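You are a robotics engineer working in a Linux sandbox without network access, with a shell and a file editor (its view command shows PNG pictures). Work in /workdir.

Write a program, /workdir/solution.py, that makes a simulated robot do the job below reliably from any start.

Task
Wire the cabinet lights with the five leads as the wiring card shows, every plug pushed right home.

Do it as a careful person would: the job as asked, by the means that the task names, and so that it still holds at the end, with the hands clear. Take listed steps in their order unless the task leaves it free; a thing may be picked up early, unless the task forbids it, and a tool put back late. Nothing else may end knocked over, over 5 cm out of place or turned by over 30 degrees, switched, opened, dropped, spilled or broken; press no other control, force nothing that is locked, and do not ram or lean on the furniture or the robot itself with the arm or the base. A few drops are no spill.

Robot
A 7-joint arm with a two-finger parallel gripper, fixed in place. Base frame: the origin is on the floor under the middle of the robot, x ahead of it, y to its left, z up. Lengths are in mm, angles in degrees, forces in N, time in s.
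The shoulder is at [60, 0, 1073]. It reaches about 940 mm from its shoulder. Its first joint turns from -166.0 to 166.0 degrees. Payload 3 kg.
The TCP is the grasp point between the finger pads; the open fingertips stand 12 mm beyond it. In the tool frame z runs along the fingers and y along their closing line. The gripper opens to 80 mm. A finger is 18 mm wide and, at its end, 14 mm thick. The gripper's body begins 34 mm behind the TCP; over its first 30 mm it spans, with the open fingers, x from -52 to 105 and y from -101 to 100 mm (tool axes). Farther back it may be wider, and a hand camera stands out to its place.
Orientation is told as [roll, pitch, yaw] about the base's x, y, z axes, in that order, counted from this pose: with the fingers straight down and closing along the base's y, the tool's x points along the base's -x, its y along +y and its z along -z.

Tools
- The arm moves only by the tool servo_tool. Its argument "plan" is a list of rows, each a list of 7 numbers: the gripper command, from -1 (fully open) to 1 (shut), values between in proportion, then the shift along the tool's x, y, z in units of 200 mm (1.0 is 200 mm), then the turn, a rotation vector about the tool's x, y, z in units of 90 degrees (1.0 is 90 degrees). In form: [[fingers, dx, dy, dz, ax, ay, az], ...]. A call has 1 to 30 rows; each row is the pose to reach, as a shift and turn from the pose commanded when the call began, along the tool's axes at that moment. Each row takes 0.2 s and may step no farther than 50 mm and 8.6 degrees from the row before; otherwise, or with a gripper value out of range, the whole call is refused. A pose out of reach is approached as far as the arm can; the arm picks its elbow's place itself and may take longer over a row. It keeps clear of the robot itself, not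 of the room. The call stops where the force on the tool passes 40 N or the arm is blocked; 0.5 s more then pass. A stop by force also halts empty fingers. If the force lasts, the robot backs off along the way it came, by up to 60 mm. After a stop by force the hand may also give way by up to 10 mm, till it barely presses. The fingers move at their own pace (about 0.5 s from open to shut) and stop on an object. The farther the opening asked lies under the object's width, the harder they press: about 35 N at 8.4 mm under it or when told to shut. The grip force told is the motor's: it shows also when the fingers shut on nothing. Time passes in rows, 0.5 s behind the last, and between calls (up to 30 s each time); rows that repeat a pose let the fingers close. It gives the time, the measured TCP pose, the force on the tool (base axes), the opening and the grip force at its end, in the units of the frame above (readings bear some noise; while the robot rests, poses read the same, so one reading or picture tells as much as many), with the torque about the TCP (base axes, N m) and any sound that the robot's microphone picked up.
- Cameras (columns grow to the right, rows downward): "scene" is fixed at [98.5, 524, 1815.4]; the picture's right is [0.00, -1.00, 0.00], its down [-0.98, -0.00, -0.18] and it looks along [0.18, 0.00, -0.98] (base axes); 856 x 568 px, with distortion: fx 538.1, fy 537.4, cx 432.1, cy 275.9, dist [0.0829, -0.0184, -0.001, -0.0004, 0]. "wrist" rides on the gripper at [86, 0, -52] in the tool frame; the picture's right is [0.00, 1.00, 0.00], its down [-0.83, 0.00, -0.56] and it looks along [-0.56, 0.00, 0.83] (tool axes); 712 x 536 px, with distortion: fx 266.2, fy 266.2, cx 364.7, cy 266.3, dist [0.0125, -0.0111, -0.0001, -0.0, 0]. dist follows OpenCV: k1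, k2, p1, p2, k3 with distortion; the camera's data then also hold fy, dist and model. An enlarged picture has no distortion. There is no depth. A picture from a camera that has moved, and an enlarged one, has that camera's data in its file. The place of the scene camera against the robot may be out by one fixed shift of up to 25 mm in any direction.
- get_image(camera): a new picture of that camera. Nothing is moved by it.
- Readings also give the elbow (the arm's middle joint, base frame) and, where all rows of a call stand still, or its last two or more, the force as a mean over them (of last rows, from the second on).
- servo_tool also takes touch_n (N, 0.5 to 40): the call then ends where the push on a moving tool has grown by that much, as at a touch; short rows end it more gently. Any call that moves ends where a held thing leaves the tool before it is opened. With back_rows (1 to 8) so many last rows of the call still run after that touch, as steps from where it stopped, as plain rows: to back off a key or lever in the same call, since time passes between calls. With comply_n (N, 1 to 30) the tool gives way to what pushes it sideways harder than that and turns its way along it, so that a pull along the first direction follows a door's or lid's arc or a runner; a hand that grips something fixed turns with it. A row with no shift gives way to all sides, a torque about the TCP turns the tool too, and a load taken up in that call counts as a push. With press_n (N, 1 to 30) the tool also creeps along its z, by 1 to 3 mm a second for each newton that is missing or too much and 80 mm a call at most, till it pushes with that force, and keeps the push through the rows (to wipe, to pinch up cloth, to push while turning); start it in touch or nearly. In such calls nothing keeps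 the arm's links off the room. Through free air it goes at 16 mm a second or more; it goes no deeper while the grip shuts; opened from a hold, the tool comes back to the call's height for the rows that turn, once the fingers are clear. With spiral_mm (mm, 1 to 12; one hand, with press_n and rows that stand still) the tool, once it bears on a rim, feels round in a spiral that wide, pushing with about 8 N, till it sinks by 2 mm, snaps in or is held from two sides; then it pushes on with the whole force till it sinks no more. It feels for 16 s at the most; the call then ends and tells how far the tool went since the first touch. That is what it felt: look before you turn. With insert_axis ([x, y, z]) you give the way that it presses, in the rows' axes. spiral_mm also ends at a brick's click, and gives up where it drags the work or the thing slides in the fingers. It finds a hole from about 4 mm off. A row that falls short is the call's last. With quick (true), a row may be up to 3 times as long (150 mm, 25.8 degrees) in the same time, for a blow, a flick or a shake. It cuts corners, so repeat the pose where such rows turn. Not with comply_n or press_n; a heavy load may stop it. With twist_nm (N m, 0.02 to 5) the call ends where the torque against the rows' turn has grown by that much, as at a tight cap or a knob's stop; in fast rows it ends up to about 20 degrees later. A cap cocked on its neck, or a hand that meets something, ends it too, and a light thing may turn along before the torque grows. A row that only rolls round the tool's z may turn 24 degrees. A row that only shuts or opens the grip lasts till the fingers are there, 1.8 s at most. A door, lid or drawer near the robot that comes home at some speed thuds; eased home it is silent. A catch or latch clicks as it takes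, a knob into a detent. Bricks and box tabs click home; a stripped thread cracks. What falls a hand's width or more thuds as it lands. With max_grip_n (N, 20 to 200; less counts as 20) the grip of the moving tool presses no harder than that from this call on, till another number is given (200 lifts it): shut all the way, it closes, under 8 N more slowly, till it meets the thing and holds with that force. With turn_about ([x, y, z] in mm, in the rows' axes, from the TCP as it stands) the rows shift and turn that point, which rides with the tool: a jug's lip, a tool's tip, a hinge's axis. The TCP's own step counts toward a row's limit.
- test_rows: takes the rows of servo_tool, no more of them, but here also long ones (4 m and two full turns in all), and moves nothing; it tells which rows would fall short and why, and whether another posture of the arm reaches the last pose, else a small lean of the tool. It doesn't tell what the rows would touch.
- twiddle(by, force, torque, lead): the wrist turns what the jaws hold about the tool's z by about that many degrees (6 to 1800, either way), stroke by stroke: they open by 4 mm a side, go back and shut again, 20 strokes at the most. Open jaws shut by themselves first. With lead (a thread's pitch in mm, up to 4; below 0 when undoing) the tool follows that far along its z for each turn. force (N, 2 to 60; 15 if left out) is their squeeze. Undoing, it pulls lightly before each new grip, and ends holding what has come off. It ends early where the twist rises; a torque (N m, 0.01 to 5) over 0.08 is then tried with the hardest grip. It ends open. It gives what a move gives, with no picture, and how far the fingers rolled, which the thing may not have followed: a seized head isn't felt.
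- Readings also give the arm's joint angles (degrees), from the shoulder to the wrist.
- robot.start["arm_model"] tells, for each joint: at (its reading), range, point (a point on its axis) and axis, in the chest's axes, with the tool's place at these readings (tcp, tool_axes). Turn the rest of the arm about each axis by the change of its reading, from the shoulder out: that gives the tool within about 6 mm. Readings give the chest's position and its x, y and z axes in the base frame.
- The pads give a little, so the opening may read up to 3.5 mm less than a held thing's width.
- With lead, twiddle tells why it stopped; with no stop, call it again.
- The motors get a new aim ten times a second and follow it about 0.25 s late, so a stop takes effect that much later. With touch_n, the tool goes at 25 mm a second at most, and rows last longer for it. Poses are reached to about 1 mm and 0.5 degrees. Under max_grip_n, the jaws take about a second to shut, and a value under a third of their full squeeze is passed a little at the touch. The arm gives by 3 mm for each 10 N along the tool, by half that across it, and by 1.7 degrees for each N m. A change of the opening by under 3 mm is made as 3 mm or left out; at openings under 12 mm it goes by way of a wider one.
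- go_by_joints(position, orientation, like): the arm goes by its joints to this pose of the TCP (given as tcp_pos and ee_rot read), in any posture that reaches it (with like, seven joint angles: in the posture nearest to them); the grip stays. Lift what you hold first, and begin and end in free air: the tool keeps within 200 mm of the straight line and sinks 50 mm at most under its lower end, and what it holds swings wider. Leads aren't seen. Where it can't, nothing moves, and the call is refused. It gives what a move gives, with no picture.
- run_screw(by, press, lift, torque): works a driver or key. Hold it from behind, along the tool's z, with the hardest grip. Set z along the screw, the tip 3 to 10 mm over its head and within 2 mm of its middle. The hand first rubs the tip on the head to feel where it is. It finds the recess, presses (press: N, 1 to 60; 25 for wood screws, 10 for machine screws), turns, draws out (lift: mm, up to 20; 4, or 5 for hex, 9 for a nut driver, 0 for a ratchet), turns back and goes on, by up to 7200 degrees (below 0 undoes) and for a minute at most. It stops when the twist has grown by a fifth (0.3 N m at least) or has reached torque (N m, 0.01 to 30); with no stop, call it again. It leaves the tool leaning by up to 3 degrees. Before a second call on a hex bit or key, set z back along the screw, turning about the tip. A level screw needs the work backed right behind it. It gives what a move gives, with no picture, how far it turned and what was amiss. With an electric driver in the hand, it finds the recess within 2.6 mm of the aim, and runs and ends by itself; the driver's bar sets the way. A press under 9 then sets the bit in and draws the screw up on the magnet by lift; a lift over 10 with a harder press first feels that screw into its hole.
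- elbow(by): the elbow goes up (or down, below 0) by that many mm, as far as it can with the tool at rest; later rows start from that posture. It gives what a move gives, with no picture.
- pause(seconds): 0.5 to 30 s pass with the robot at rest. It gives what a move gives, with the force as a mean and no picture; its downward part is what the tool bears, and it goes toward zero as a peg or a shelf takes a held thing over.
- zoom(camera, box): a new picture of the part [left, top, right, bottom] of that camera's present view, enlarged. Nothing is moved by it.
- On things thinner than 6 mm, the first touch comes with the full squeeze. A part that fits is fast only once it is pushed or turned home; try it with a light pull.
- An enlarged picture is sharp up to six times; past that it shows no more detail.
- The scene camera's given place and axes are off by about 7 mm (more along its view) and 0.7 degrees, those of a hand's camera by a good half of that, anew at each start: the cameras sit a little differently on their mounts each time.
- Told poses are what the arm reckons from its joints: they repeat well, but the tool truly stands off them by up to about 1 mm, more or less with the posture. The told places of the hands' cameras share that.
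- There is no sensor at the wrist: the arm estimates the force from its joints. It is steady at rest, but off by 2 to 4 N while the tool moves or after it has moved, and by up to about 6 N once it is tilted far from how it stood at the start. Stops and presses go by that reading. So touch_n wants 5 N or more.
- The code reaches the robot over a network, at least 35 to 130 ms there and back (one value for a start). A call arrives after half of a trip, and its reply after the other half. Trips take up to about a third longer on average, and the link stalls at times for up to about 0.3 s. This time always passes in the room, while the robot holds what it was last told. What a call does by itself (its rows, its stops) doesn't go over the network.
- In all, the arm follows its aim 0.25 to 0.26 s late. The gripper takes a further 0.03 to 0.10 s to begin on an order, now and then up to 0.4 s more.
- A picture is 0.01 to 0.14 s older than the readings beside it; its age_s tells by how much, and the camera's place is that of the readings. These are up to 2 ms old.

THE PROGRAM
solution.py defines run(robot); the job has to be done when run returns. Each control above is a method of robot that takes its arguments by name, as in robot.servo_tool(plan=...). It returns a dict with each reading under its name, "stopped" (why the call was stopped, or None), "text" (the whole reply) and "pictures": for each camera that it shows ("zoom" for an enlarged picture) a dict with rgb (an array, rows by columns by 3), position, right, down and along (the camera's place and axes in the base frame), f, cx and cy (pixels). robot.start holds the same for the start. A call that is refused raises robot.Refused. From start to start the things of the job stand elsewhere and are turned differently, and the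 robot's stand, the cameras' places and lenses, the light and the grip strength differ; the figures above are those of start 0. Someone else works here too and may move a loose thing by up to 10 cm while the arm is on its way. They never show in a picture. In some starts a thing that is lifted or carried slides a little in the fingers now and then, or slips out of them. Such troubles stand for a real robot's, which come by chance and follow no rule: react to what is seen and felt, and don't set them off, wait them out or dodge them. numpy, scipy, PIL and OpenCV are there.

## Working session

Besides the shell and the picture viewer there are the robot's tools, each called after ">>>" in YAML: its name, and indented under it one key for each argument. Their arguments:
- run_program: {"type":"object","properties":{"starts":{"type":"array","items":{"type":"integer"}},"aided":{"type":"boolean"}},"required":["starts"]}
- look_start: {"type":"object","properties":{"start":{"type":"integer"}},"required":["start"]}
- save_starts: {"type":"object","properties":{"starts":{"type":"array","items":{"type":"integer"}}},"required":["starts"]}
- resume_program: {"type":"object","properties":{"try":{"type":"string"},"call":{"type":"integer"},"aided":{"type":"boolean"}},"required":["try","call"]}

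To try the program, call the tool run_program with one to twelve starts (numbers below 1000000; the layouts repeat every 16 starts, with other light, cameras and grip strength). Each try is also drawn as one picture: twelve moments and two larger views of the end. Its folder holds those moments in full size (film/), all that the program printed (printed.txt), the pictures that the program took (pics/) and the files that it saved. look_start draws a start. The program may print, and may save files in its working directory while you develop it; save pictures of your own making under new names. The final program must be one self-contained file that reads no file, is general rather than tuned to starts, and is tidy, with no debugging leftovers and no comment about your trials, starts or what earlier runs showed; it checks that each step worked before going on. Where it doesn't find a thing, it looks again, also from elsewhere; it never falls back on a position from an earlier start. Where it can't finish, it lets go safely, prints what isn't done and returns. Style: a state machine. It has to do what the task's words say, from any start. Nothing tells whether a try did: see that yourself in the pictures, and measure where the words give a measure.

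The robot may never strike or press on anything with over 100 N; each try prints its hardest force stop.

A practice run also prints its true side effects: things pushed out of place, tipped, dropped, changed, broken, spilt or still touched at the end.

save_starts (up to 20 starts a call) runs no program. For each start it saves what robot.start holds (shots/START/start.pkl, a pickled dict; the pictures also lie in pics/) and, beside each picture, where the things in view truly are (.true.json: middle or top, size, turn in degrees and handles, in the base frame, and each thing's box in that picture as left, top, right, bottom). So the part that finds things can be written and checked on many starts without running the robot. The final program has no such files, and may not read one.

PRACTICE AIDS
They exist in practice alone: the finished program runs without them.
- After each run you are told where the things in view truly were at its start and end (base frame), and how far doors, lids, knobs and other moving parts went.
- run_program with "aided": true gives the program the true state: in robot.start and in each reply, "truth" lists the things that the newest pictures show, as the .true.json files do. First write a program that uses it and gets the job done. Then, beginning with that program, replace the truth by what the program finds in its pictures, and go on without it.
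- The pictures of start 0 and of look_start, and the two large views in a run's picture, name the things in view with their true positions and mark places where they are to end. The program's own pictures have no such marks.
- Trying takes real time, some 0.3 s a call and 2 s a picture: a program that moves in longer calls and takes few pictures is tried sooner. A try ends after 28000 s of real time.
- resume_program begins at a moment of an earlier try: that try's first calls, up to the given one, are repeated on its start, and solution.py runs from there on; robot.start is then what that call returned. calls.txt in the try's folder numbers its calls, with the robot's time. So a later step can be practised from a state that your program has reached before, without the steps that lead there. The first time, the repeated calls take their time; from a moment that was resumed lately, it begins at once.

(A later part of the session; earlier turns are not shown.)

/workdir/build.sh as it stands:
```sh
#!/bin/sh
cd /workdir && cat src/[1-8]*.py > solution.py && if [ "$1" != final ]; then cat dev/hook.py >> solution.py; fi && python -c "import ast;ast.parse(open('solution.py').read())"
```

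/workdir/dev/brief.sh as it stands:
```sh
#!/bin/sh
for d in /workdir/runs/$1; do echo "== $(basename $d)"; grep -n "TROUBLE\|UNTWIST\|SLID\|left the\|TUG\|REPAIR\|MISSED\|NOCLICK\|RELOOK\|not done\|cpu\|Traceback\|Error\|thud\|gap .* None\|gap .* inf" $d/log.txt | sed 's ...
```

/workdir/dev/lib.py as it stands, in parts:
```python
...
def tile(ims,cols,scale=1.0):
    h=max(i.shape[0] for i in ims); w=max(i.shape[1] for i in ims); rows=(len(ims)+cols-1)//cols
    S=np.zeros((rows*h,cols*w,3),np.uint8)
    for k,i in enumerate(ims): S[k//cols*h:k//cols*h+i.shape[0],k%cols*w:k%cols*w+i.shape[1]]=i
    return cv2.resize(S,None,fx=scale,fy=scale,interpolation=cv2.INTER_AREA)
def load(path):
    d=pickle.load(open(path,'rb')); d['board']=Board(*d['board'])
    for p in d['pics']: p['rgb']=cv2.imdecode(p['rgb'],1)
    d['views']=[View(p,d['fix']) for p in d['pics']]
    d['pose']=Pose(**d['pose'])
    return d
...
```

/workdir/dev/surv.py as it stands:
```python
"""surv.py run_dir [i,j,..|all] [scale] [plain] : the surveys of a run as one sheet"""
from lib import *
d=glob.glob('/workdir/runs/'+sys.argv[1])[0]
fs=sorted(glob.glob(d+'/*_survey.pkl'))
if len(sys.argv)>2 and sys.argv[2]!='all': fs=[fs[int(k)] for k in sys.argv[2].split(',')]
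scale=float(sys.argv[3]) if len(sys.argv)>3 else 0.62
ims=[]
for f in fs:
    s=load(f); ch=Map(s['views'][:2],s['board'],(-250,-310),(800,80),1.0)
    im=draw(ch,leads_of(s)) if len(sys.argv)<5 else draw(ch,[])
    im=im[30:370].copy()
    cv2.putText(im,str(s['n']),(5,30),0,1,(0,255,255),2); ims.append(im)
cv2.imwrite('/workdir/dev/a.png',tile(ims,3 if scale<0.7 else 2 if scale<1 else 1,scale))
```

>>> resume_program:
  try: "019_start173567"
  call: 352

```text
start 173567: the program ran to its end; ended at 940 s after 172 calls; force stops 0; side effects: none; picture: runs/021_start173567/film.png
truly, at the start (base frame, mm): red lead middle [59.0, 550.0, 743.0]; red plug middle [128.0, 546.0, 747.0], turned -118.0 degrees; red plug middle [100.0, 494.0, 747.0], turned -118.0 degrees; blue lead middle [250.0, 512.0, 743.0]; blue plug middle [313.0, 483.0, 747.0], turned -139.0 degrees; blue plug middle [269.0, 445.0, 747.0], turned -139.0 degrees; white lead middle [331.0, 441.0, 743.0]; white plug middle [417.0, 394.0, 747.0], turned -128.0 degrees; white plug middle [381.0, 348.0, 747.0], turned -128.0 degrees; white lead middle [357.0, 267.0, 743.0]; white plug middle [439.0, 206.0, 747.0], turned -143.0 degrees; white plug middle [392.0, 172.0, 747.0], turned -143.0 degrees; white lead middle [481.0, 161.0, 743.0]; white plug middle [539.0, 108.0, 747.0], turned -122.0 degrees; white plug middle [508.0, 59.0, 747.0], turned -122.0 degrees
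truly, at the end (base frame, mm): red lead middle [247.0, 537.0, 770.0]; red plug middle [263.0, 609.0, 774.0], turned -45.0 degrees; red plug middle [319.0, 553.0, 774.0], turned -45.0 degrees; blue lead middle [353.0, 483.0, 762.0]; blue plug middle [399.0, 473.0, 773.0], turned -45.0 degrees; blue plug middle [348.0, 524.0, 773.0], turned -45.0 degrees; white lead middle [409.0, 339.0, 755.0]; white plug middle [426.0, 446.0, 773.0], turned -44.0 degrees; white plug middle [535.0, 337.0, 773.0], turned -46.0 degrees; white lead middle [462.0, 293.0, 759.0]; white plug middle [453.0, 419.0, 773.0], turned -45.0 degrees; white plug middle [592.0, 281.0, 773.0], turned -45.0 degrees; white lead middle [510.0, 263.0, 757.0]; white plug middle [480.0, 392.0, 773.0], turned -45.0 degrees; white plug middle [648.0, 224.0, 773.0], turned -45.0 degrees
seated 10 surveys 12 recover 3
```

```bash
cd /workdir && grep -v "gap \|lead c" runs/021_start173567/log.txt | cut -c1-200 | head -120; cd dev; python surv.py 021_start173567 all 0.62
```

```text
#0 t=0 [39.0, -2.0, 6.0, 108.0, 0.0, 92.0, -0.0] survey
#4 t=668 choose
#4 t=668 stuck
   REPAIR stuck -> survey False
#4 t=668 [39.0, -2.0, 6.0, 109.0, 0.0, 91.0, -0.0] survey
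#8 t=672 choose
#8 t=672 stuck
   REPAIR stuck -> unplug [[194.0, -52.0, 0.0], [74.0, -172.0, 0.0]]
#8 t=672 unplug
      #14 stopped=None heard=pop F=[0.9, 0.5, 0.9] w=13.2
#15 t=693 recover
#19 t=700 [62.0, 22.0, 8.0, 139.0, -10.0, 19.0, 33.0] survey
#23 t=704 choose
   step b[213.8, -168.1, -26.0] h-34 d0 s0.82 -> splitter IN [[193.0, -115.0, 1.0]] c2.7
#23 t=704 approach
   plug b[212.7, -168.3, -26.0] h-34 d0 s1.00
#28 t=712 [51.0, 16.0, 3.0, 150.0, -2.0, 15.0, 120.0] pick
   width 13.4 yaw -63 lean [0.0, 0.0, 0.0]
#31 t=716 carry
#32 t=726 align
   held [-0.7, -0.0, 9.3] tip[-23.7, 0.0, 9.3] rot[0.0, 0.0, 0.0] s1.00 seen [-0.9, -0.4, 9.3] tip[-23.9, -0.3, 9.5] rot[-0.0, 0.0, 0.0] s0.99
   width 13.2 F [0.1, 0.8, 0.3] roll 0 hole [0.8, 0.0, -0.0]
#33 t=726 [46.0, 31.0, 8.0, 125.0, -9.0, 25.0, 16.0] enter
   depth 3.5 False F [-1.1, -7.6, 1.3]  
#35 t=729 push
      #36 stopped=None heard=snap F=[-19.3, -21.8, 8.3] w=13.2
   depth 10.1 True F [1.1, -1.5, -0.7]  
#37 t=733 release
#40 t=736 [45.0, 29.0, 9.0, 120.0, -8.0, 32.0, 15.0] survey
#44 t=740 choose
   step b[177.2, -160.2, -26.0] h-154 d-0 s0.54 -> dimmer OUT [] c0.9
#44 t=740 approach
   plug b[176.9, -158.0, -24.0] h-156 d-0 s1.00
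#49 t=749 [50.0, 17.0, 8.0, 147.0, -8.0, 17.0, -93.0] pick
   TROUBLE pick Trouble('the fingers closed to 18.5 mm')
   width 18.5 yaw 159 lean [0.0, 0.0, 0.0]
   SAID pick: the fingers closed to 18.5 mm
#52 t=753 recover
#54 t=756 [49.0, 18.0, 9.0, 147.0, -9.0, 15.0, -93.0] survey
#58 t=762 choose
   step b[187.1, -156.2, -26.0] h-150 d-0 s0.56 -> dimmer OUT [] c0.8
#58 t=762 approach
   plug b[187.0, -154.6, -24.1] h-155 d-1 s1.00
#63 t=770 [50.0, 17.0, 7.0, 147.0, -8.0, 16.0, -96.0] pick
   width 13.2 yaw 160 lean [0.0, 0.0, 0.0]
#66 t=774 carry
#67 t=783 align
   held [-0.9, 0.0, 11.0] tip[-23.8, 0.0, 10.7] rot[0.0, -1.0, 0.0] s1.00 seen [5.2, -0.3, 14.3] tip[-17.8, -0.1, 13.1] rot[1.0, -3.0, 0.0] s1.00 SLID
   TROUBLE align Trouble('the plug sits too badly in the fingers')
   width 13.2 F [-0.7, 1.8, 0.2] roll None hole [0.0, 0.0, 0.0]
   SAID align: the plug sits too badly in the fingers
#68 t=783 recover
#72 t=790 [76.0, 28.0, -12.0, 128.0, 13.0, 26.0, 9.0] survey
#76 t=794 choose
   TUG blue [[139.0, -122.0, 0.0], [139.0, -152.0, 0.0]] c11.6
#76 t=794 tug
   cable ([1.0, 0.1, 0.0], -18.0)
      #81 stopped=stopped in row 5: touch heard=None F=[0.9, -1.0, 2.3] w=16.0
      #83 stopped=stopped in row 5: touch heard=None F=[-0.7, -0.2, 3.9] w=2.2
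#85 t=810 [79.0, 21.0, -12.0, 144.0, 16.0, 17.0, -44.0] survey
#89 t=814 choose
   TUG blue [[152.0, -132.0, 0.0], [122.0, -132.0, 0.0]] c11.6
#89 t=814 tug
   cable ([0.4, 0.2, 0.0], -18.0)
      #94 stopped=stopped in row 5: touch heard=None F=[-0.5, -0.4, 2.9] w=16.2
#98 t=832 [83.0, 24.0, -16.0, 139.0, 20.0, 19.0, -68.0] survey
#102 t=836 choose
   TUG blue [[142.0, -127.0, 0.0], [172.0, -127.0, 0.0]] c16.5
#102 t=836 tug
   cable ([1.4, 0.6, 0.0], -6.0)
      #107 stopped=stopped in row 5: touch heard=None F=[0.2, 0.3, 2.7] w=16.2
#111 t=852 [79.0, 23.0, -16.0, 140.0, 21.0, 18.0, -70.0] survey
#115 t=856 choose
   TUG blue [[172.0, -125.0, 0.0], [142.0, -125.0, 0.0]] c10.4
#115 t=856 tug
   cable ([0.6, 0.4, 0.0], -6.0)
      #120 stopped=stopped in row 5: touch heard=None F=[-0.1, -0.9, 3.7] w=15.4
#124 t=873 [78.0, 24.0, -13.0, 139.0, 16.0, 19.0, -74.0] survey
#128 t=878 choose
   step b[111.9, -115.6, -26.0] h165 d-0 s0.79 -> dimmer OUT [] c1.2
#128 t=878 approach
   TROUBLE approach Trouble('there is no room for the fingers')
   plug b[112.7, -115.0, -26.0] h163 d0 s1.00
   SAID approach: there is no room for the fingers
#131 t=883 recover
#131 t=883 [84.0, 16.0, -18.0, 136.0, 10.0, 29.0, -61.0] survey
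#135 t=888 choose
   step b[111.9, -115.6, -26.0] h165 d-0 s0.79 -> dimmer OUT [] c1.2
#135 t=888 approach
   plug b[113.3, -115.0, -26.0] h163 d0 s1.00
#140 t=895 [81.0, 24.0, -14.0, 135.0, 15.0, 22.0, -64.0] pick
   width 13.4 yaw 118 lean [0.0, 0.0, 0.0]
#143 t=899 carry
#144 t=906 align
   held [1.7, -0.0, 8.8] tip[-21.3, 0.0, 8.8] rot[0.0, 0.0, 0.0] s1.00 seen [2.0, -0.4, 9.3] tip[-21.0, -0.2, 9.1] rot[-0.0, -0.0, 1.0] s1.00
   width 13.2 F [-0.4, -0.2, 1.2] roll 0 hole [0.4, 0.0, -0.3]
#145 t=906 [90.0, 37.0, -27.0, 119.0, 32.0, 31.0, -5.0] enter
   depth 5.0 False F [0.0, -4.4, 1.8]  
#147 t=910 push
      #148 stopped=stopped in row 10: touch heard=snap F=[-2.1, 0.4, 0.9] w=13.2
   depth 10.8 True F [-1.8, -0.8, 0.4]  
#149 t=914 release
#152 t=917 [89.0, 36.0, -28.0, 114.0, 28.0, 38.0, -2.0] survey
#156 t=921 choose
#156 t=921 inspect
#159 t=926 choose
#159 t=926 inspect
#162 t=930 choose
#162 t=930 inspect
#165 t=933 choose
#165 t=933 inspect
#168 t=936 choose
#168 t=936 finish
#168 t=936 recover
```

View /workdir/dev/a.png

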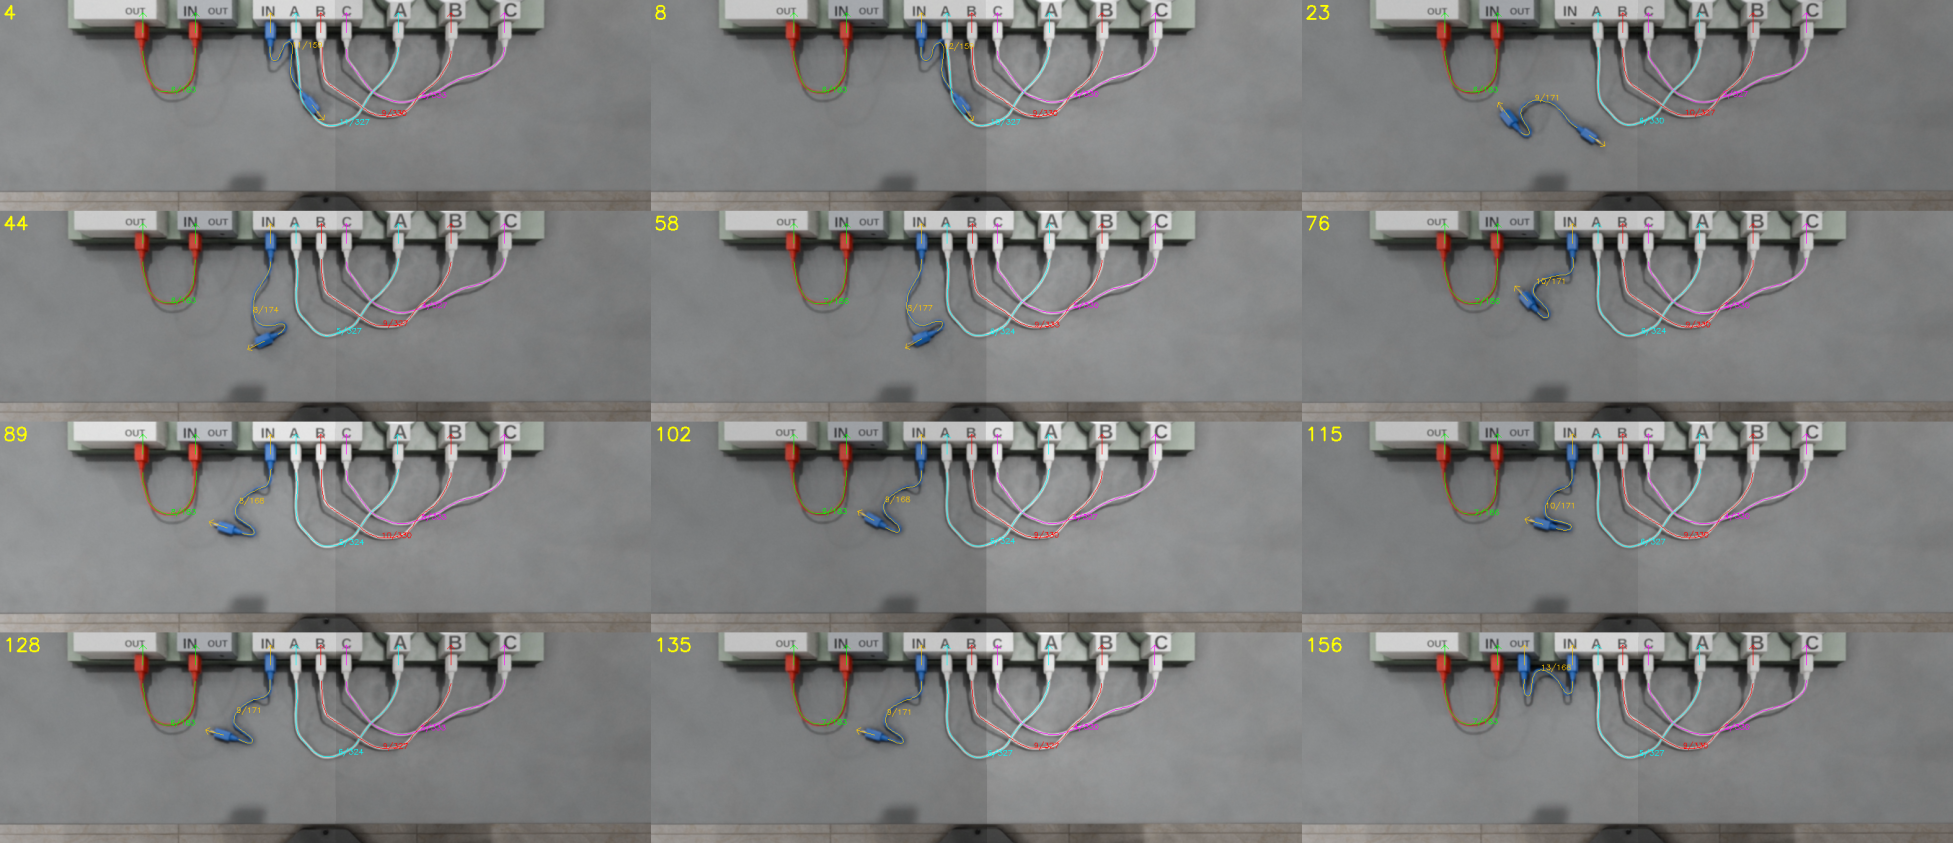

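```bash
cd /workdir && for f in runs/01[2389]_*/log.txt; do grep -A3 " tug$" $f | grep -c "stopped in row" | tr '\n' ' '; done; echo; cat runs/01[2389]_*/log.txt | grep -c " tug$";  cat runs/01[2389]_*/log.txt | grep -A3 " tug$" | grep "stopped in row\|TROUBLE" | cut -c1-150; cd dev; python - <<'EOF'
from lib import *
ims=[]
for f in sorted(glob.glob('/workdir/runs/021_start173567/*_tug.pkl')):
    s=load(f); ims.append(s['views'][0].rgb[...,::-1].astype(np.uint8).copy())
cv2.imwrite('a.png',tile(ims,4,0.6))
EOF
```

```text
0 0 0 0 0 0 0 0 0 0 0 0 0 0 0 0 0 0 0 5 0 0 0 0 0 0 0 0 0 0 0 0 0 0 
35
   TROUBLE tug Trouble('the cable is not where it was')
   TROUBLE tug Trouble('the cable is not where it was')
      #132 stopped=stopped in row 6: touch heard=None F=[-0.2, -0.5, 2.4] w=16.0
      #134 stopped=stopped in row 10: touch heard=None F=[0.2, -0.7, 1.7] w=0.8
   TROUBLE tug Trouble('the cable is not where it was')
   TROUBLE tug Trouble('the cable is not where it was')
   TROUBLE tug Trouble('the cable is not where it was')
   TROUBLE tug Trouble('the cable is not where it was')
      #240 stopped=stopped in row 5: touch heard=None F=[0.1, -1.7, 2.7] w=16.0
   TROUBLE tug Trouble('the cable is not where it was')
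      #288 stopped=stopped in row 6: touch heard=None F=[0.5, -0.7, 1.4] w=16.4
      #290 stopped=stopped in row 4: touch heard=None F=[4.3, 2.2, 1.3] w=2.5
```

View /workdir/dev/a.png

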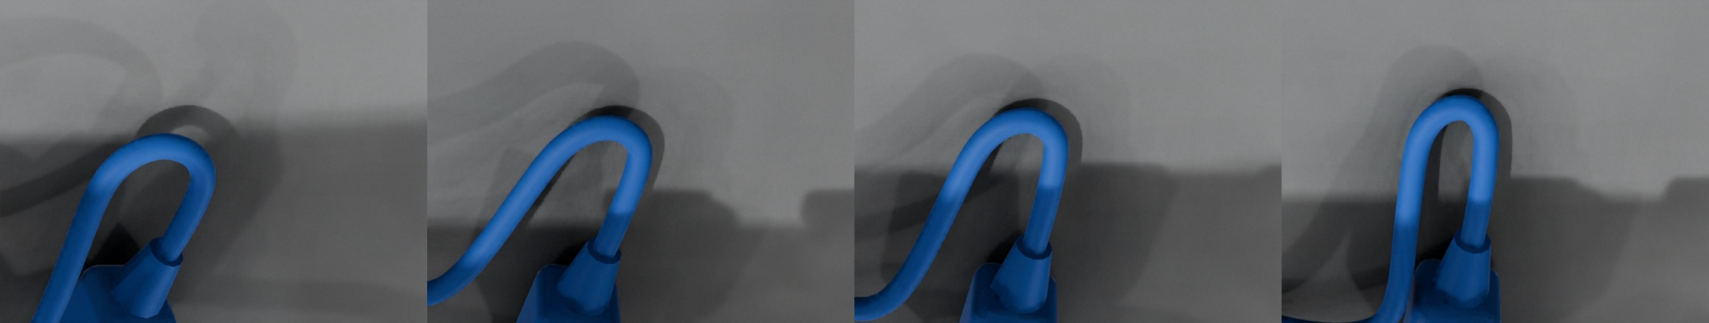

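```bash
cd /workdir && ./build.sh
```

```text
(no output)
```

>>> run_program:
  starts: [173567,180015,180031,180002,180000,180011,180012,180014,180003,180004,180007,180009]

```text
start 173567: the program ran to its end; ended at 584 s after 325 calls; force stops 1, the hardest at 58 N; side effects: none; picture: runs/022_start173567/film.png
truly, at the start (base frame, mm): red lead middle [59.0, 550.0, 743.0]; red plug middle [128.0, 546.0, 747.0], turned -118.0 degrees; red plug middle [100.0, 494.0, 747.0], turned -118.0 degrees; blue lead middle [250.0, 512.0, 743.0]; blue plug middle [313.0, 483.0, 747.0], turned -139.0 degrees; blue plug middle [269.0, 445.0, 747.0], turned -139.0 degrees; white lead middle [331.0, 441.0, 743.0]; white plug middle [417.0, 394.0, 747.0], turned -128.0 degrees; white plug middle [381.0, 348.0, 747.0], turned -128.0 degrees; white lead middle [357.0, 267.0, 743.0]; white plug middle [439.0, 206.0, 747.0], turned -143.0 degrees; white plug middle [392.0, 172.0, 747.0], turned -143.0 degrees; white lead middle [481.0, 161.0, 743.0]; white plug middle [539.0, 108.0, 747.0], turned -122.0 degrees; white plug middle [508.0, 59.0, 747.0], turned -122.0 degrees
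truly, at the end (base frame, mm): red lead middle [248.0, 538.0, 767.0]; red plug middle [263.0, 609.0, 773.0], turned -45.0 degrees; red plug middle [319.0, 553.0, 773.0], turned -45.0 degrees; blue lead middle [360.0, 462.0, 774.0]; blue plug middle [348.0, 524.0, 774.0], turned -44.0 degrees; blue plug middle [399.0, 473.0, 773.0], turned -45.0 degrees; white lead middle [412.0, 333.0, 756.0]; white plug middle [426.0, 446.0, 773.0], turned -45.0 degrees; white plug middle [535.0, 337.0, 773.0], turned -45.0 degrees; white lead middle [513.0, 258.0, 756.0]; white plug middle [480.0, 392.0, 773.0], turned -45.0 degrees; white plug middle [648.0, 224.0, 773.0], turned -45.0 degrees; white lead middle [457.0, 301.0, 759.0]; white plug middle [453.0, 419.0, 773.0], turned -45.0 degrees; white plug middle [592.0, 280.0, 773.0], turned -45.0 degrees
seated 10 surveys 16 recover 1 real 1110

start 180015: the program ran to its end; ended at 659 s after 362 calls; force stops 0; side effects: none; picture: runs/022_start180015/film.png
truly, at the start (base frame, mm): red lead middle [59.0, 550.0, 743.0]; red plug middle [128.0, 546.0, 747.0], turned -118.0 degrees; red plug middle [100.0, 494.0, 747.0], turned -118.0 degrees; blue lead middle [250.0, 512.0, 743.0]; blue plug middle [313.0, 483.0, 747.0], turned -139.0 degrees; blue plug middle [269.0, 445.0, 747.0], turned -139.0 degrees; white lead middle [331.0, 441.0, 743.0]; white plug middle [417.0, 394.0, 747.0], turned -128.0 degrees; white plug middle [381.0, 348.0, 747.0], turned -128.0 degrees; white lead middle [357.0, 267.0, 743.0]; white plug middle [439.0, 206.0, 747.0], turned -143.0 degrees; white plug middle [392.0, 172.0, 747.0], turned -143.0 degrees; white lead middle [481.0, 161.0, 743.0]; white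 plug middle [539.0, 108.0, 747.0], turned -122.0 degrees; white plug middle [508.0, 59.0, 747.0], turned -122.0 degrees
truly, at the end (base frame, mm): red lead middle [248.0, 538.0, 767.0]; red plug middle [263.0, 609.0, 773.0], turned -45.0 degrees; red plug middle [319.0, 553.0, 773.0], turned -45.0 degrees; blue lead middle [332.0, 453.0, 767.0]; blue plug middle [348.0, 524.0, 773.0], turned -45.0 degrees; blue plug middle [399.0, 473.0, 773.0], turned -45.0 degrees; white lead middle [406.0, 357.0, 755.0]; white plug middle [426.0, 446.0, 773.0], turned -45.0 degrees; white plug middle [535.0, 337.0, 773.0], turned -46.0 degrees; white lead middle [513.0, 257.0, 756.0]; white plug middle [480.0, 392.0, 773.0], turned -44.0 degrees; white plug middle [648.0, 224.0, 773.0], turned -45.0 degrees; white lead middle [457.0, 302.0, 758.0]; white plug middle [453.0, 419.0, 773.0], turned -45.0 degrees; white plug middle [592.0, 281.0, 773.0], turned -45.0 degrees
seated 10 surveys 18 recover 0 real 1264

start 180031: the program ran to its end; ended at 679 s after 377 calls; force stops 0; side effects: none; picture: runs/022_start180031/film.png
truly, at the start (base frame, mm): red lead middle [59.0, 550.0, 743.0]; red plug middle [128.0, 546.0, 747.0], turned -118.0 degrees; red plug middle [100.0, 494.0, 747.0], turned -118.0 degrees; blue lead middle [250.0, 512.0, 743.0]; blue plug middle [313.0, 483.0, 747.0], turned -139.0 degrees; blue plug middle [269.0, 445.0, 747.0], turned -139.0 degrees; white lead middle [331.0, 441.0, 743.0]; white plug middle [417.0, 394.0, 747.0], turned -128.0 degrees; white plug middle [381.0, 348.0, 747.0], turned -128.0 degrees; white lead middle [357.0, 267.0, 743.0]; white plug middle [439.0, 206.0, 747.0], turned -143.0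 degrees; white plug middle [392.0, 172.0, 747.0], turned -143.0 degrees; white lead middle [481.0, 161.0, 743.0]; white plug middle [539.0, 108.0, 747.0], turned -122.0 degrees; white plug middle [508.0, 59.0, 747.0], turned -122.0 degrees; wiring card middle [698.0, 589.0, 873.0], turned -50.0 degrees
truly, at the end (base frame, mm): red lead middle [261.0, 542.0, 769.0]; red plug middle [263.0, 609.0, 773.0], turned -45.0 degrees; red plug middle [319.0, 553.0, 773.0], turned -45.0 degrees; blue lead middle [333.0, 455.0, 768.0]; blue plug middle [348.0, 524.0, 773.0], turned -45.0 degrees; blue plug middle [399.0, 473.0, 773.0], turned -45.0 degrees; white lead middle [406.0, 361.0, 756.0]; white plug middle [426.0, 446.0, 773.0], turned -46.0 degrees; white plug middle [535.0, 337.0, 773.0], turned -46.0 degrees; white lead middle [463.0, 291.0, 756.0]; white plug middle [453.0, 419.0, 773.0], turned -44.0 degrees; white plug middle [592.0, 281.0, 773.0], turned -45.0 degrees; white lead middle [511.0, 262.0, 757.0]; white plug middle [480.0, 392.0, 773.0], turned -44.0 degrees; white plug middle [648.0, 224.0, 773.0], turned -44.0 degrees
seated 10 surveys 19 recover 0 real 1286

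start 180002: the program ran to its end; ended at 518 s after 290 calls; force stops 0; side effects: none; picture: runs/022_start180002/film.png
truly, at the start (base frame, mm): red lead middle [80.0, 776.0, 743.0]; red plug middle [143.0, 748.0, 747.0], turned -139.0 degrees; red plug middle [100.0, 710.0, 747.0], turned -138.0 degrees; blue lead middle [212.0, 679.0, 743.0]; blue plug middle [262.0, 630.0, 747.0], turned -159.0 degrees; blue plug middle [208.0, 609.0, 747.0], turned -159.0 degrees; white lead middle [270.0, 567.0, 743.0]; white plug middle [363.0, 537.0, 747.0], turned -120.0 degrees; white plug middle [334.0, 487.0, 747.0], turned -120.0 degrees; white lead middle [367.0, 337.0, 743.0]; white plug middle [462.0, 299.0, 747.0], turned -128.0 degrees; white plug middle [426.0, 254.0, 747.0], turned -128.0 degrees; white lead middle [601.0, 293.0, 743.0]; white plug middle [658.0, 207.0, 747.0], turned -164.0 degrees; white plug middle [602.0, 192.0, 747.0], turned -164.0 degrees
truly, at the end (base frame, mm): red lead middle [248.0, 608.0, 767.0]; red plug middle [263.0, 680.0, 773.0], turned -45.0 degrees; red plug middle [319.0, 623.0, 773.0], turned -45.0 degrees; blue lead middle [344.0, 525.0, 760.0]; blue plug middle [348.0, 595.0, 773.0], turned 134.0 degrees; blue plug middle [399.0, 544.0, 773.0], turned -45.0 degrees; white lead middle [463.0, 363.0, 758.0]; white plug middle [453.0, 490.0, 773.0], turned -45.0 degrees; white plug middle [592.0, 351.0, 773.0], turned -45.0 degrees; white lead middle [413.0, 406.0, 755.0]; white plug middle [426.0, 517.0, 773.0], turned -45.0 degrees; white plug middle [535.0, 408.0, 773.0], turned -45.0 degrees; white lead middle [524.0, 351.0, 766.0]; white plug middle [480.0, 463.0, 773.0], turned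 -45.0 degrees; white plug middle [648.0, 295.0, 773.0], turned -46.0 degrees
seated 10 surveys 13 recover 0 real 1032

start 180000: the program ran to its end; ended at 458 s after 272 calls; force stops 0; side effects: none; picture: runs/022_start180000/film.png
truly, at the start (base frame, mm): red lead middle [67.0, 750.0, 743.0]; red plug middle [135.0, 739.0, 747.0], turned -124.0 degrees; red plug middle [103.0, 691.0, 747.0], turned -124.0 degrees; blue lead middle [169.0, 633.0, 743.0]; blue plug middle [238.0, 624.0, 747.0], turned -122.0 degrees; blue plug middle [207.0, 575.0, 747.0], turned -122.0 degrees; white lead middle [270.0, 565.0, 743.0]; white plug middle [344.0, 541.0, 747.0], turned -108.0 degrees; white plug middle [327.0, 486.0, 747.0], turned -108.0 degrees; white lead middle [353.0, 415.0, 743.0]; white plug middle [394.0, 327.0, 747.0], turned -164.0 degrees; white plug middle [338.0, 311.0, 747.0], turned -164.0 degrees; white lead middle [630.0, 201.0, 743.0]; white plug middle [703.0, 130.0, 747.0], turned -151.0 degrees; white plug middle [653.0, 102.0, 747.0], turned -151.0 degrees
truly, at the end (base frame, mm): red lead middle [248.0, 608.0, 767.0]; red plug middle [263.0, 680.0, 773.0], turned -45.0 degrees; red plug middle [319.0, 623.0, 773.0], turned -45.0 degrees; blue lead middle [329.0, 525.0, 767.0]; blue plug middle [348.0, 595.0, 773.0], turned -45.0 degrees; blue plug middle [399.0, 544.0, 773.0], turned -45.0 degrees; white lead middle [411.0, 417.0, 756.0]; white plug middle [426.0, 517.0, 773.0], turned -45.0 degrees; white plug middle [535.0, 408.0, 773.0], turned -45.0 degrees; white lead middle [461.0, 364.0, 756.0]; white plug middle [453.0, 490.0, 773.0], turned -45.0 degrees; white plug middle [591.0, 351.0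, 773.0], turned -46.0 degrees; white lead middle [512.0, 327.0, 760.0]; white plug middle [480.0, 463.0, 773.0], turned -44.0 degrees; white plug middle [648.0, 295.0, 773.0], turned -45.0 degrees
seated 10 surveys 11 recover 0 real 888

start 180011: the program ran to its end; ended at 469 s after 263 calls; force stops 0; side effects: none; picture: runs/022_start180011/film.png
truly, at the start (base frame, mm): red lead middle [-17.0, 622.0, 743.0]; red plug middle [50.0, 636.0, 747.0], turned -103.0 degrees; red plug middle [38.0, 580.0, 747.0], turned -103.0 degrees; blue lead middle [164.0, 460.0, 743.0]; blue plug middle [234.0, 464.0, 747.0], turned -112.0 degrees; blue plug middle [213.0, 410.0, 747.0], turned -112.0 degrees; white lead middle [254.0, 512.0, 743.0]; white plug middle [344.0, 463.0, 747.0], turned -135.0 degrees; white plug middle [302.0, 422.0, 747.0], turned -135.0 degrees; white lead middle [379.0, 321.0, 743.0]; white plug middle [477.0, 295.0, 747.0], turned -122.0 degrees; white plug middle [447.0, 245.0, 747.0], turned -122.0 degrees; white lead middle [448.0, 136.0, 743.0]; white plug middle [550.0, 140.0, 747.0], turned -105.0 degrees; white plug middle [535.0, 84.0, 747.0], turned -105.0 degrees
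truly, at the end (base frame, mm): red lead middle [213.0, 573.0, 767.0]; red plug middle [228.0, 644.0, 773.0], turned -44.0 degrees; red plug middle [284.0, 588.0, 773.0], turned -45.0 degrees; blue lead middle [294.0, 490.0, 767.0]; blue plug middle [312.0, 560.0, 773.0], turned -45.0 degrees; blue plug middle [364.0, 508.0, 773.0], turned -45.0 degrees; white lead middle [400.0, 374.0, 757.0]; white plug middle [391.0, 481.0, 773.0], turned -45.0 degrees; white plug middle [500.0, 372.0, 773.0], turned -45.0 degrees; white lead middle [428.0, 327.0, 756.0]; white plug middle [418.0, 454.0, 773.0], turned -45.0 degrees; white plug middle [556.0, 316.0, 773.0], turned -45.0 degrees; white lead middle [477.0, 292.0, 759.0]; white plug middle [445.0, 427.0, 773.0], turned -44.0 degrees; white plug middle [613.0, 259.0, 773.0], turned -45.0 degrees
seated 10 surveys 11 recover 0 real 938

start 180012: the program ran to its end; ended at 494 s after 283 calls; force stops 0; side effects: none; picture: runs/022_start180012/film.png
truly, at the start (base frame, mm): red lead middle [70.0, 556.0, 743.0]; red plug middle [138.0, 541.0, 747.0], turned -127.0 degrees; red plug middle [103.0, 494.0, 747.0], turned -127.0 degrees; blue lead middle [195.0, 615.0, 743.0]; blue plug middle [258.0, 584.0, 747.0], turned -141.0 degrees; blue plug middle [213.0, 548.0, 747.0], turned -141.0 degrees; white lead middle [289.0, 438.0, 743.0]; white plug middle [390.0, 429.0, 747.0], turned -112.0 degrees; white plug middle [369.0, 375.0, 747.0], turned -112.0 degrees; white lead middle [457.0, 370.0, 743.0]; white plug middle [517.0, 286.0, 747.0], turned -164.0 degrees; white plug middle [461.0, 270.0, 747.0], turned -164.0 degrees; white lead middle [533.0, 230.0, 743.0]; white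 plug middle [567.0, 150.0, 747.0], turned -161.0 degrees; white plug middle [512.0, 132.0, 747.0], turned -161.0 degrees
truly, at the end (base frame, mm): red lead middle [275.0, 567.0, 758.0]; red plug middle [319.0, 553.0, 773.0], turned -45.0 degrees; red plug middle [263.0, 609.0, 773.0], turned -45.0 degrees; blue lead middle [329.0, 454.0, 768.0]; blue plug middle [348.0, 525.0, 773.0], turned -45.0 degrees; blue plug middle [399.0, 473.0, 773.0], turned -45.0 degrees; white lead middle [416.0, 328.0, 756.0]; white plug middle [426.0, 446.0, 773.0], turned -45.0 degrees; white plug middle [535.0, 337.0, 773.0], turned -45.0 degrees; white lead middle [464.0, 290.0, 756.0]; white plug middle [453.0, 419.0, 773.0], turned -45.0 degrees; white plug middle [592.0, 281.0, 773.0], turned -45.0 degrees; white lead middle [526.0, 288.0, 767.0]; white plug middle [480.0, 392.0, 773.0], turned -45.0 degrees; white plug middle [648.0, 224.0, 773.0], turned -46.0 degrees
seated 10 surveys 13 recover 0 real 965

start 180014: the program ran to its end; ended at 477 s after 273 calls; force stops 0; side effects: none; picture: runs/022_start180014/film.png
truly, at the start (base frame, mm): red lead middle [65.0, 617.0, 743.0]; red plug middle [134.0, 617.0, 747.0], turned -115.0 degrees; red plug middle [109.0, 565.0, 747.0], turned -115.0 degrees; blue lead middle [182.0, 619.0, 743.0]; blue plug middle [240.0, 580.0, 747.0], turned -150.0 degrees; blue plug middle [190.0, 550.0, 747.0], turned -149.0 degrees; white lead middle [295.0, 437.0, 743.0]; white plug middle [387.0, 393.0, 747.0], turned -132.0 degrees; white plug middle [348.0, 351.0, 747.0], turned -132.0 degrees; white lead middle [434.0, 305.0, 743.0]; white plug middle [513.0, 240.0, 747.0], turned -146.0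 degrees; white plug middle [465.0, 208.0, 747.0], turned -146.0 degrees; white lead middle [554.0, 239.0, 743.0]; white plug middle [588.0, 146.0, 747.0], turned -171.0 degrees; white plug middle [530.0, 137.0, 747.0], turned -171.0 degrees
truly, at the end (base frame, mm): red lead middle [248.0, 538.0, 767.0]; red plug middle [263.0, 609.0, 773.0], turned -45.0 degrees; red plug middle [319.0, 553.0, 773.0], turned -45.0 degrees; blue lead middle [341.0, 460.0, 768.0]; blue plug middle [348.0, 524.0, 773.0], turned -45.0 degrees; blue plug middle [399.0, 473.0, 773.0], turned -45.0 degrees; white lead middle [416.0, 329.0, 757.0]; white plug middle [426.0, 446.0, 773.0], turned -45.0 degrees; white plug middle [535.0, 337.0, 773.0], turned -45.0 degrees; white lead middle [462.0, 304.0, 755.0]; white plug middle [453.0, 419.0, 773.0], turned -45.0 degrees; white plug middle [591.0, 281.0, 773.0], turned -46.0 degrees; white lead middle [522.0, 268.0, 761.0]; white plug middle [480.0, 392.0, 773.0], turned -44.0 degrees; white plug middle [648.0, 224.0, 773.0], turned -45.0 degrees
seated 10 surveys 12 recover 0 real 926

start 180003: the program ran to its end; ended at 444 s after 259 calls; force stops 0; side effects: none; picture: runs/022_start180003/film.png
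truly, at the start (base frame, mm): red lead middle [72.0, 519.0, 743.0]; red plug middle [140.0, 506.0, 747.0], turned -126.0 degrees; red plug middle [107.0, 458.0, 747.0], turned -125.0 degrees; blue lead middle [193.0, 546.0, 743.0]; blue plug middle [253.0, 511.0, 747.0], turned -145.0 degrees; blue plug middle [205.0, 478.0, 747.0], turned -145.0 degrees; white lead middle [308.0, 437.0, 743.0]; white plug middle [393.0, 379.0, 747.0], turned -141.0 degrees; white plug middle [348.0, 343.0, 747.0], turned -141.0 degrees; white lead middle [482.0, 320.0, 743.0]; white plug middle [554.0, 248.0, 747.0], turned -152.0 degrees; white plug middle [503.0, 221.0, 747.0], turned -152.0 degrees; white lead middle [680.0, 77.0, 743.0]; white plug middle [780.0, 95.0, 747.0], turned -97.0 degrees; white plug middle [773.0, 37.0, 747.0], turned -97.0 degrees
truly, at the end (base frame, mm): red lead middle [283.0, 502.0, 767.0]; red plug middle [298.0, 574.0, 773.0], turned -45.0 degrees; red plug middle [355.0, 517.0, 773.0], turned -45.0 degrees; blue lead middle [365.0, 419.0, 766.0]; blue plug middle [383.0, 489.0, 773.0], turned -45.0 degrees; blue plug middle [435.0, 438.0, 773.0], turned -45.0 degrees; white lead middle [450.0, 296.0, 756.0]; white plug middle [462.0, 411.0, 773.0], turned -45.0 degrees; white plug middle [570.0, 302.0, 773.0], turned -45.0 degrees; white lead middle [499.0, 256.0, 756.0]; white plug middle [488.0, 384.0, 773.0], turned -45.0 degrees; white plug middle [627.0, 245.0, 773.0], turned -45.0 degrees; white lead middle [549.0, 221.0, 759.0]; white plug middle [515.0, 357.0, 773.0], turned -45.0 degrees; white plug middle [683.0, 188.0, 773.0], turned -45.0 degrees
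seated 10 surveys 11 recover 0 real 867

start 180004: the program ran to its end; ended at 467 s after 264 calls; force stops 0; side effects: none; picture: runs/022_start180004/film.png
truly, at the start (base frame, mm): red lead middle [38.0, 768.0, 743.0]; red plug middle [105.0, 751.0, 747.0], turned -129.0 degrees; red plug middle [69.0, 706.0, 747.0], turned -129.0 degrees; blue lead middle [204.0, 566.0, 743.0]; blue plug middle [273.0, 569.0, 747.0], turned -112.0 degrees; blue plug middle [252.0, 515.0, 747.0], turned -112.0 degrees; white lead middle [326.0, 593.0, 743.0]; white plug middle [403.0, 525.0, 747.0], turned -148.0 degrees; white plug middle [354.0, 495.0, 747.0], turned -148.0 degrees; white lead middle [341.0, 387.0, 743.0]; white plug middle [443.0, 389.0, 747.0], turned -105.0 degrees; white plug middle [428.0, 333.0, 747.0], turned -105.0 degrees; white lead middle [721.0, 312.0, 743.0]; white plug middle [822.0, 292.0, 747.0], turned -155.0 degrees; white plug middle [769.0, 268.0, 747.0], turned -155.0 degrees
truly, at the end (base frame, mm): red lead middle [248.0, 679.0, 768.0]; red plug middle [263.0, 751.0, 773.0], turned -45.0 degrees; red plug middle [319.0, 694.0, 773.0], turned -45.0 degrees; blue lead middle [329.0, 596.0, 767.0]; blue plug middle [348.0, 666.0, 773.0], turned -45.0 degrees; blue plug middle [399.0, 614.0, 773.0], turned -45.0 degrees; white lead middle [415.0, 472.0, 756.0]; white plug middle [426.0, 587.0, 773.0], turned -45.0 degrees; white plug middle [535.0, 479.0, 773.0], turned -45.0 degrees; white lead middle [513.0, 399.0, 756.0]; white plug middle [480.0, 534.0, 773.0], turned -45.0 degrees; white plug middle [648.0, 365.0, 773.0], turned -45.0 degrees; white lead middle [491.0, 450.0, 769.0]; white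 plug middle [453.0, 561.0, 773.0], turned -45.0 degrees; white plug middle [592.0, 422.0, 773.0], turned -45.0 degrees
seated 10 surveys 11 recover 0 real 938

start 180007: the program ran to its end; ended at 573 s after 318 calls; force stops 0; side effects: none; picture: runs/022_start180007/film.png
truly, at the start (base frame, mm): red lead middle [59.0, 559.0, 743.0]; red plug middle [128.0, 552.0, 747.0], turned -121.0 degrees; red plug middle [98.0, 502.0, 747.0], turned -121.0 degrees; blue lead middle [153.0, 376.0, 743.0]; blue plug middle [220.0, 358.0, 747.0], turned -130.0 degrees; blue plug middle [183.0, 313.0, 747.0], turned -130.0 degrees; white lead middle [305.0, 460.0, 743.0]; white plug middle [374.0, 381.0, 747.0], turned -161.0 degrees; white plug middle [319.0, 362.0, 747.0], turned -161.0 degrees; white lead middle [435.0, 248.0, 743.0]; white plug middle [503.0, 172.0, 747.0], turned -155.0 degrees; white plug middle [450.0, 147.0, 747.0], turned -155.0 degrees; white lead middle [476.0, 26.0, 743.0]; white plug middle [578.0, 32.0, 747.0], turned -103.0 degrees; white plug middle [564.0, -25.0, 747.0], turned -103.0 degrees
truly, at the end (base frame, mm): red lead middle [248.0, 467.0, 767.0]; red plug middle [263.0, 539.0, 773.0], turned -45.0 degrees; red plug middle [319.0, 482.0, 773.0], turned -45.0 degrees; blue lead middle [329.0, 384.0, 767.0]; blue plug middle [348.0, 454.0, 773.0], turned -45.0 degrees; blue plug middle [399.0, 402.0, 773.0], turned -45.0 degrees; white lead middle [423.0, 252.0, 757.0]; white plug middle [426.0, 375.0, 773.0], turned -45.0 degrees; white plug middle [535.0, 266.0, 773.0], turned -45.0 degrees; white lead middle [463.0, 220.0, 756.0]; white plug middle [453.0, 348.0, 773.0], turned -45.0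 degrees; white plug middle [592.0, 210.0, 773.0], turned -45.0 degrees; white lead middle [512.0, 186.0, 760.0]; white plug middle [480.0, 322.0, 773.0], turned -45.0 degrees; white plug middle [648.0, 153.0, 773.0], turned -45.0 degrees
seated 10 surveys 15 recover 0 real 1085

start 180009: the program ran to its end; ended at 531 s after 298 calls; force stops 0; side effects: none; picture: runs/022_start180009/film.png
truly, at the start (base frame, mm): red lead middle [81.0, 626.0, 743.0]; red plug middle [147.0, 605.0, 747.0], turned -133.0 degrees; red plug middle [107.0, 562.0, 747.0], turned -133.0 degrees; blue lead middle [255.0, 492.0, 743.0]; blue plug middle [319.0, 464.0, 747.0], turned -139.0 degrees; blue plug middle [275.0, 425.0, 747.0], turned -139.0 degrees; white lead middle [328.0, 521.0, 743.0]; white plug middle [419.0, 475.0, 747.0], turned -134.0 degrees; white plug middle [379.0, 433.0, 747.0], turned -134.0 degrees; white lead middle [470.0, 284.0, 743.0]; white plug middle [572.0, 285.0, 747.0], turned -106.0 degrees; white plug middle [556.0, 230.0, 747.0], turned -106.0 degrees; white lead middle [765.0, 211.0, 744.0]; white plug middle [855.0, 194.0, 747.0], turned -168.0 degrees; white plug middle [798.0, 182.0, 747.0], turned -168.0 degrees
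truly, at the end (base frame, mm): red lead middle [310.0, 602.0, 758.0]; red plug middle [355.0, 588.0, 773.0], turned -45.0 degrees; red plug middle [298.0, 645.0, 773.0], turned -45.0 degrees; blue lead middle [365.0, 490.0, 766.0]; blue plug middle [383.0, 560.0, 773.0], turned -45.0 degrees; blue plug middle [435.0, 508.0, 773.0], turned -45.0 degrees; white lead middle [470.0, 372.0, 760.0]; white plug middle [462.0, 481.0, 773.0], turned -45.0 degrees; white plug middle [570.0, 372.0, 773.0], turned -45.0 degrees; white lead middle [498.0, 327.0, 755.0]; white plug middle [489.0, 454.0, 773.0], turned -44.0 degrees; white plug middle [627.0, 316.0, 773.0], turned -46.0 degrees; white lead middle [557.0, 293.0, 759.0]; white plug middle [515.0, 427.0, 773.0], turned -45.0 degrees; white plug middle [683.0, 259.0, 773.0], turned -45.0 degrees
seated 10 surveys 13 recover 0 real 1065
```

```bash
cd /workdir && dev/brief.sh '022_start*' 170 30; grep -n -B6 -A8 "40 N\|passed" runs/022_start173567/log.txt | cut -c1-260 | head -60
```

```text
== 022_start173567
13: TUG white [[532.0, -236.0, 0.0], [592.0, -206.0, 0.0]] c1.5
59: depth 0.8 False F [-0.1, 0.3, 1.6] MISSED 
78: TUG blue [[80.0, -120.0, 0.0], [20.0, -180.0, 0.0]] c2.0
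87: TUG blue [[5.0, -164.0, 0.0], [-25.0, -104.0, 50.0]] c2.1
96: TUG blue [[-34.0, -76.0, 0.0], [-64.0, -76.0, 50.0]] c1.6
100: TROUBLE tug Trouble('the fingers closed to 0.0 mm')
193: UNTWIST [27.7, -2.5, 16.9, 109.1, 0.1, 91.2, -1.1] [401.7, 338.5, 1137.1] {'position': [401.5, 338.7, 1137.0], 'orientation': [-0.2, 18.1, 45.3], 'like': [44.7406662
204: held [-1.1, -0.0, 9.4] tip[-23.9, 0.0, 6.8] rot[0.0, -6.0, 0.0] s1.00 seen [-0.1, -0.1, 8.8] tip[-22.7, -0.0, 4.7] rot[-0.0, -10.0, 0.0] s1.00 SLID
217: TUG blue [[173.0, -85.0, 0.0], [113.0, -85.0, 0.0]] c1.5
== 022_start180000
48: depth 0.8 False F [1.9, -0.5, -0.7] MISSED 
99: depth 0.7 False F [0.7, -0.3, 2.3] MISSED 
148: depth 1.5 False F [1.6, -0.1, 1.8] MISSED 
233: depth 1.3 False F [0.3, 1.3, 1.0] MISSED 
== 022_start180002
124: TUG white [[277.0, -167.0, 0.0], [337.0, -197.0, 0.0]] c2.6
132: TUG white [[264.0, -182.0, 0.0], [324.0, -212.0, 0.0]] c2.9
136: UNTWIST [48.8, 7.2, 0.8, 97.3, 1.4, 93.2, 4.3] [402.9, 410.1, 1135.5] {'position': [402.8, 410.2, 1135.6], 'orientation': [0.0, 17.9, 45.1], 'like': [50.066549541128
178: RELOOK 3
== 022_start180003
24: depth 1.2 False F [1.8, 0.9, 1.7] MISSED 
== 022_start180004
47: depth 0.5 False F [0.6, 1.2, 1.4] MISSED 
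201: depth 0.6 False F [-0.5, 1.5, 1.1] MISSED 
== 022_start180007
47: depth 1.4 False F [0.1, -0.6, 1.1] MISSED 
78: depth 0.9 False F [1.6, -0.7, -0.3] MISSED 
139: TUG white [[272.0, -111.0, 0.0], [182.0, -171.0, 0.0]] c3.5
148: TUG white [[245.0, -115.0, 0.0], [245.0, -145.0, 0.0]] c0.9
156: TUG white [[257.0, -130.0, 0.0], [257.0, -160.0, 0.0]] c1.1
164: TUG white [[263.0, -149.0, 0.0], [263.0, -179.0, 0.0]] c1.1
209: UNTWIST [48.3, -10.4, -8.4, 118.1, -3.1, 90.0, -4.0] [402.0, 271.1, 1135.6] {'position': [401.8, 271.1, 1135.9], 'orientation': [-0.3, 17.7, 44.7], 'like': [38.31175
== 022_start180009
24: depth 0.6 False F [0.5, -0.2, 1.2] MISSED 
44: TUG white [[416.0, -106.0, 0.0], [416.0, -136.0, 0.0]] c1.0
76: TUG white [[636.0, -19.0, 0.0], [636.0, -139.0, 0.0]] c2.9
96: depth 1.2 False F [-0.4, 0.1, 2.5] MISSED 
126: depth 0.7 False F [1.8, 2.5, 3.5] MISSED 
== 022_start180011
47: depth 0.9 False F [1.9, 0.4, 1.1] MISSED 
100: depth 0.7 False F [1.4, 1.7, 2.1] MISSED 
147: held [-1.5, -0.0, 8.5] tip[-24.5, 0.0, 8.5] rot[0.0, -0.0, 0.0] s1.00 seen [-1.1, 0.3, 9.8] tip[-24.1, 0.2, 10.5] rot[-0.0, 2.0, -0.0] s0.99 SLID
== 022_start180012
13: TUG white [[509.0, -103.0, 0.0], [599.0, -163.0, 0.0]] c1.7
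23: TUG white [[486.0, -157.0, 0.0], [516.0, -157.0, 0.0]] c0.8
194: depth 0.7 False F [-0.6, -0.4, 1.7] MISSED 
== 022_start180014
13: TUG white [[495.0, -134.0, 0.0], [555.0, -134.0, -50.0]] c1.7
34: depth 1.1 False F [-2.2, 2.9, 1.8] MISSED 
== 022_start180015
13: TUG white [[531.0, -234.0, 0.0], [591.0, -204.0, 0.0]] c1.5
35: depth 0.1 False F [-0.8, -1.0, 1.4] MISSED 
67: depth 1.0 False F [-0.5, 0.8, 2.1] MISSED 
87: TUG blue [[77.0, -120.0, 0.0], [-13.0, -120.0, 0.0]] c2.0
96: TUG blue [[-3.0, -113.0, 0.0], [-93.0, -83.0, 0.0]] c1.9
105: TUG blue [[-93.0, -59.0, 0.0], [-183.0, -89.0, 0.0]] c2.2
157: TUG blue [[203.0, -96.0, 0.0], [173.0, -96.0, -50.0]] c4.0
165: TUG blue [[105.0, -108.0, 0.0], [15.0, -78.0, 0.0]] c2.9
173: TUG blue [[181.0, -81.0, 0.0], [121.0, -81.0, 0.0]] c3.2
192: depth 1.2 False F [-0.4, 0.1, 0.6] MISSED 
== 022_start180031
48: depth 1.1 False F [0.1, -0.1, 2.6] MISSED 
68: TUG blue [[80.0, -120.0, 0.0], [20.0, -180.0, 0.0]] c2.0
77: TUG blue [[6.0, -166.0, 0.0], [-24.0, -106.0, 50.0]] c2.2
81: UNTWIST [33.5, -2.3, 10.9, 108.9, 0.5, 91.1, -0.7] [402.8, 339.1, 1137.0] {'position': [403.0, 338.9, 1137.1], 'orientation': [0.2, 18.0, 45.1], 'like': [44.813480309
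87: TUG blue [[-16.0, -122.0, 0.0], [-46.0, -122.0, 50.0]] c1.8
140: TUG blue [[-59.0, -112.0, 0.0], [-119.0, -82.0, 0.0]] c1.9
148: TUG blue [[-122.0, -81.0, 0.0], [-182.0, -81.0, 0.0]] c1.9
156: TUG blue [[-160.0, -101.0, 0.0], [-220.0, -131.0, 0.0]] c1.8
160: UNTWIST [43.6, -1.7, 1.3, 108.1, -0.1, 91.9, -0.3] [402.7, 340.9, 1137.6] {'position': [402.8, 340.6, 1137.4], 'orientation': [0.1, 18.2, 45.0], 'like': [44.81348030
197: depth 1.4 False F [1.2, 1.9, 2.2] MISSED 
214: TUG blue [[122.0, -103.0, 0.0], [32.0, -103.0, 0.0]] c3.5
221: TUG blue [[106.0, -71.0, 0.0], [16.0, -71.0, 0.0]] c2.8
10-   lead c4 L321 w[410.7, -173.0, -26.0] h-8 d0 s0.80 | w[401.8, -230.4, -26.0] h-7 d0 s0.88
11-   lead c8 L315 w[269.2, -112.7, -26.0] h7 d0 s0.86 | w[261.3, -55.3, -26.0] h7 d0 s0.85
12-#22 t=31 choose
13-   TUG white [[532.0, -236.0, 0.0], [592.0, -206.0, 0.0]] c1.5
14-#22 t=31 tug
15-   cable ([1.1, 1.3, 0.0], 6.0)
16:      #28 stopped=stopped in row 2: the force on the tool passed its limit at 58 N (the readings are from after the stop) heard=None F=[1.3, 0.0, 1.0] w=2.0
17-#31 t=54 [17.0, 23.0, -9.0, 138.0, 11.0, 19.0, -142.0] survey
18-   lead c3 L171 r[-51.4, -153.2, -26.0] h19 d0 s0.89 | r[-33.5, -208.6, -26.0] h19 d0 s0.88
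19-   lead c4 L174 b[119.8, -123.5, -26.0] h-4 d0 s0.85 | b[124.8, -66.1, -26.0] h-4 d0 s0.81
20-   lead c4 L318 w[400.8, -229.4, -26.0] h-7 d0 s0.89 | w[409.7, -172.0, -26.0] h-7 d0 s0.84
21-   lead c8 L315 w[269.2, -112.7, -26.0] h7 d0 s0.88 | w[261.3, -55.3, -26.0] h7 d0 s0.84
22-   lead c7 L321 w[619.5, -200.7, -26.0] h19 d0 s0.90 | w[568.1, -169.1, -26.0] h22 d0 s0.92
23-#36 t=61 choose
24-   step w[400.8, -229.4, -26.0] h-7 d0 s0.89 -> light C [[405.0, -190.0, 1.0]] c16.0
```

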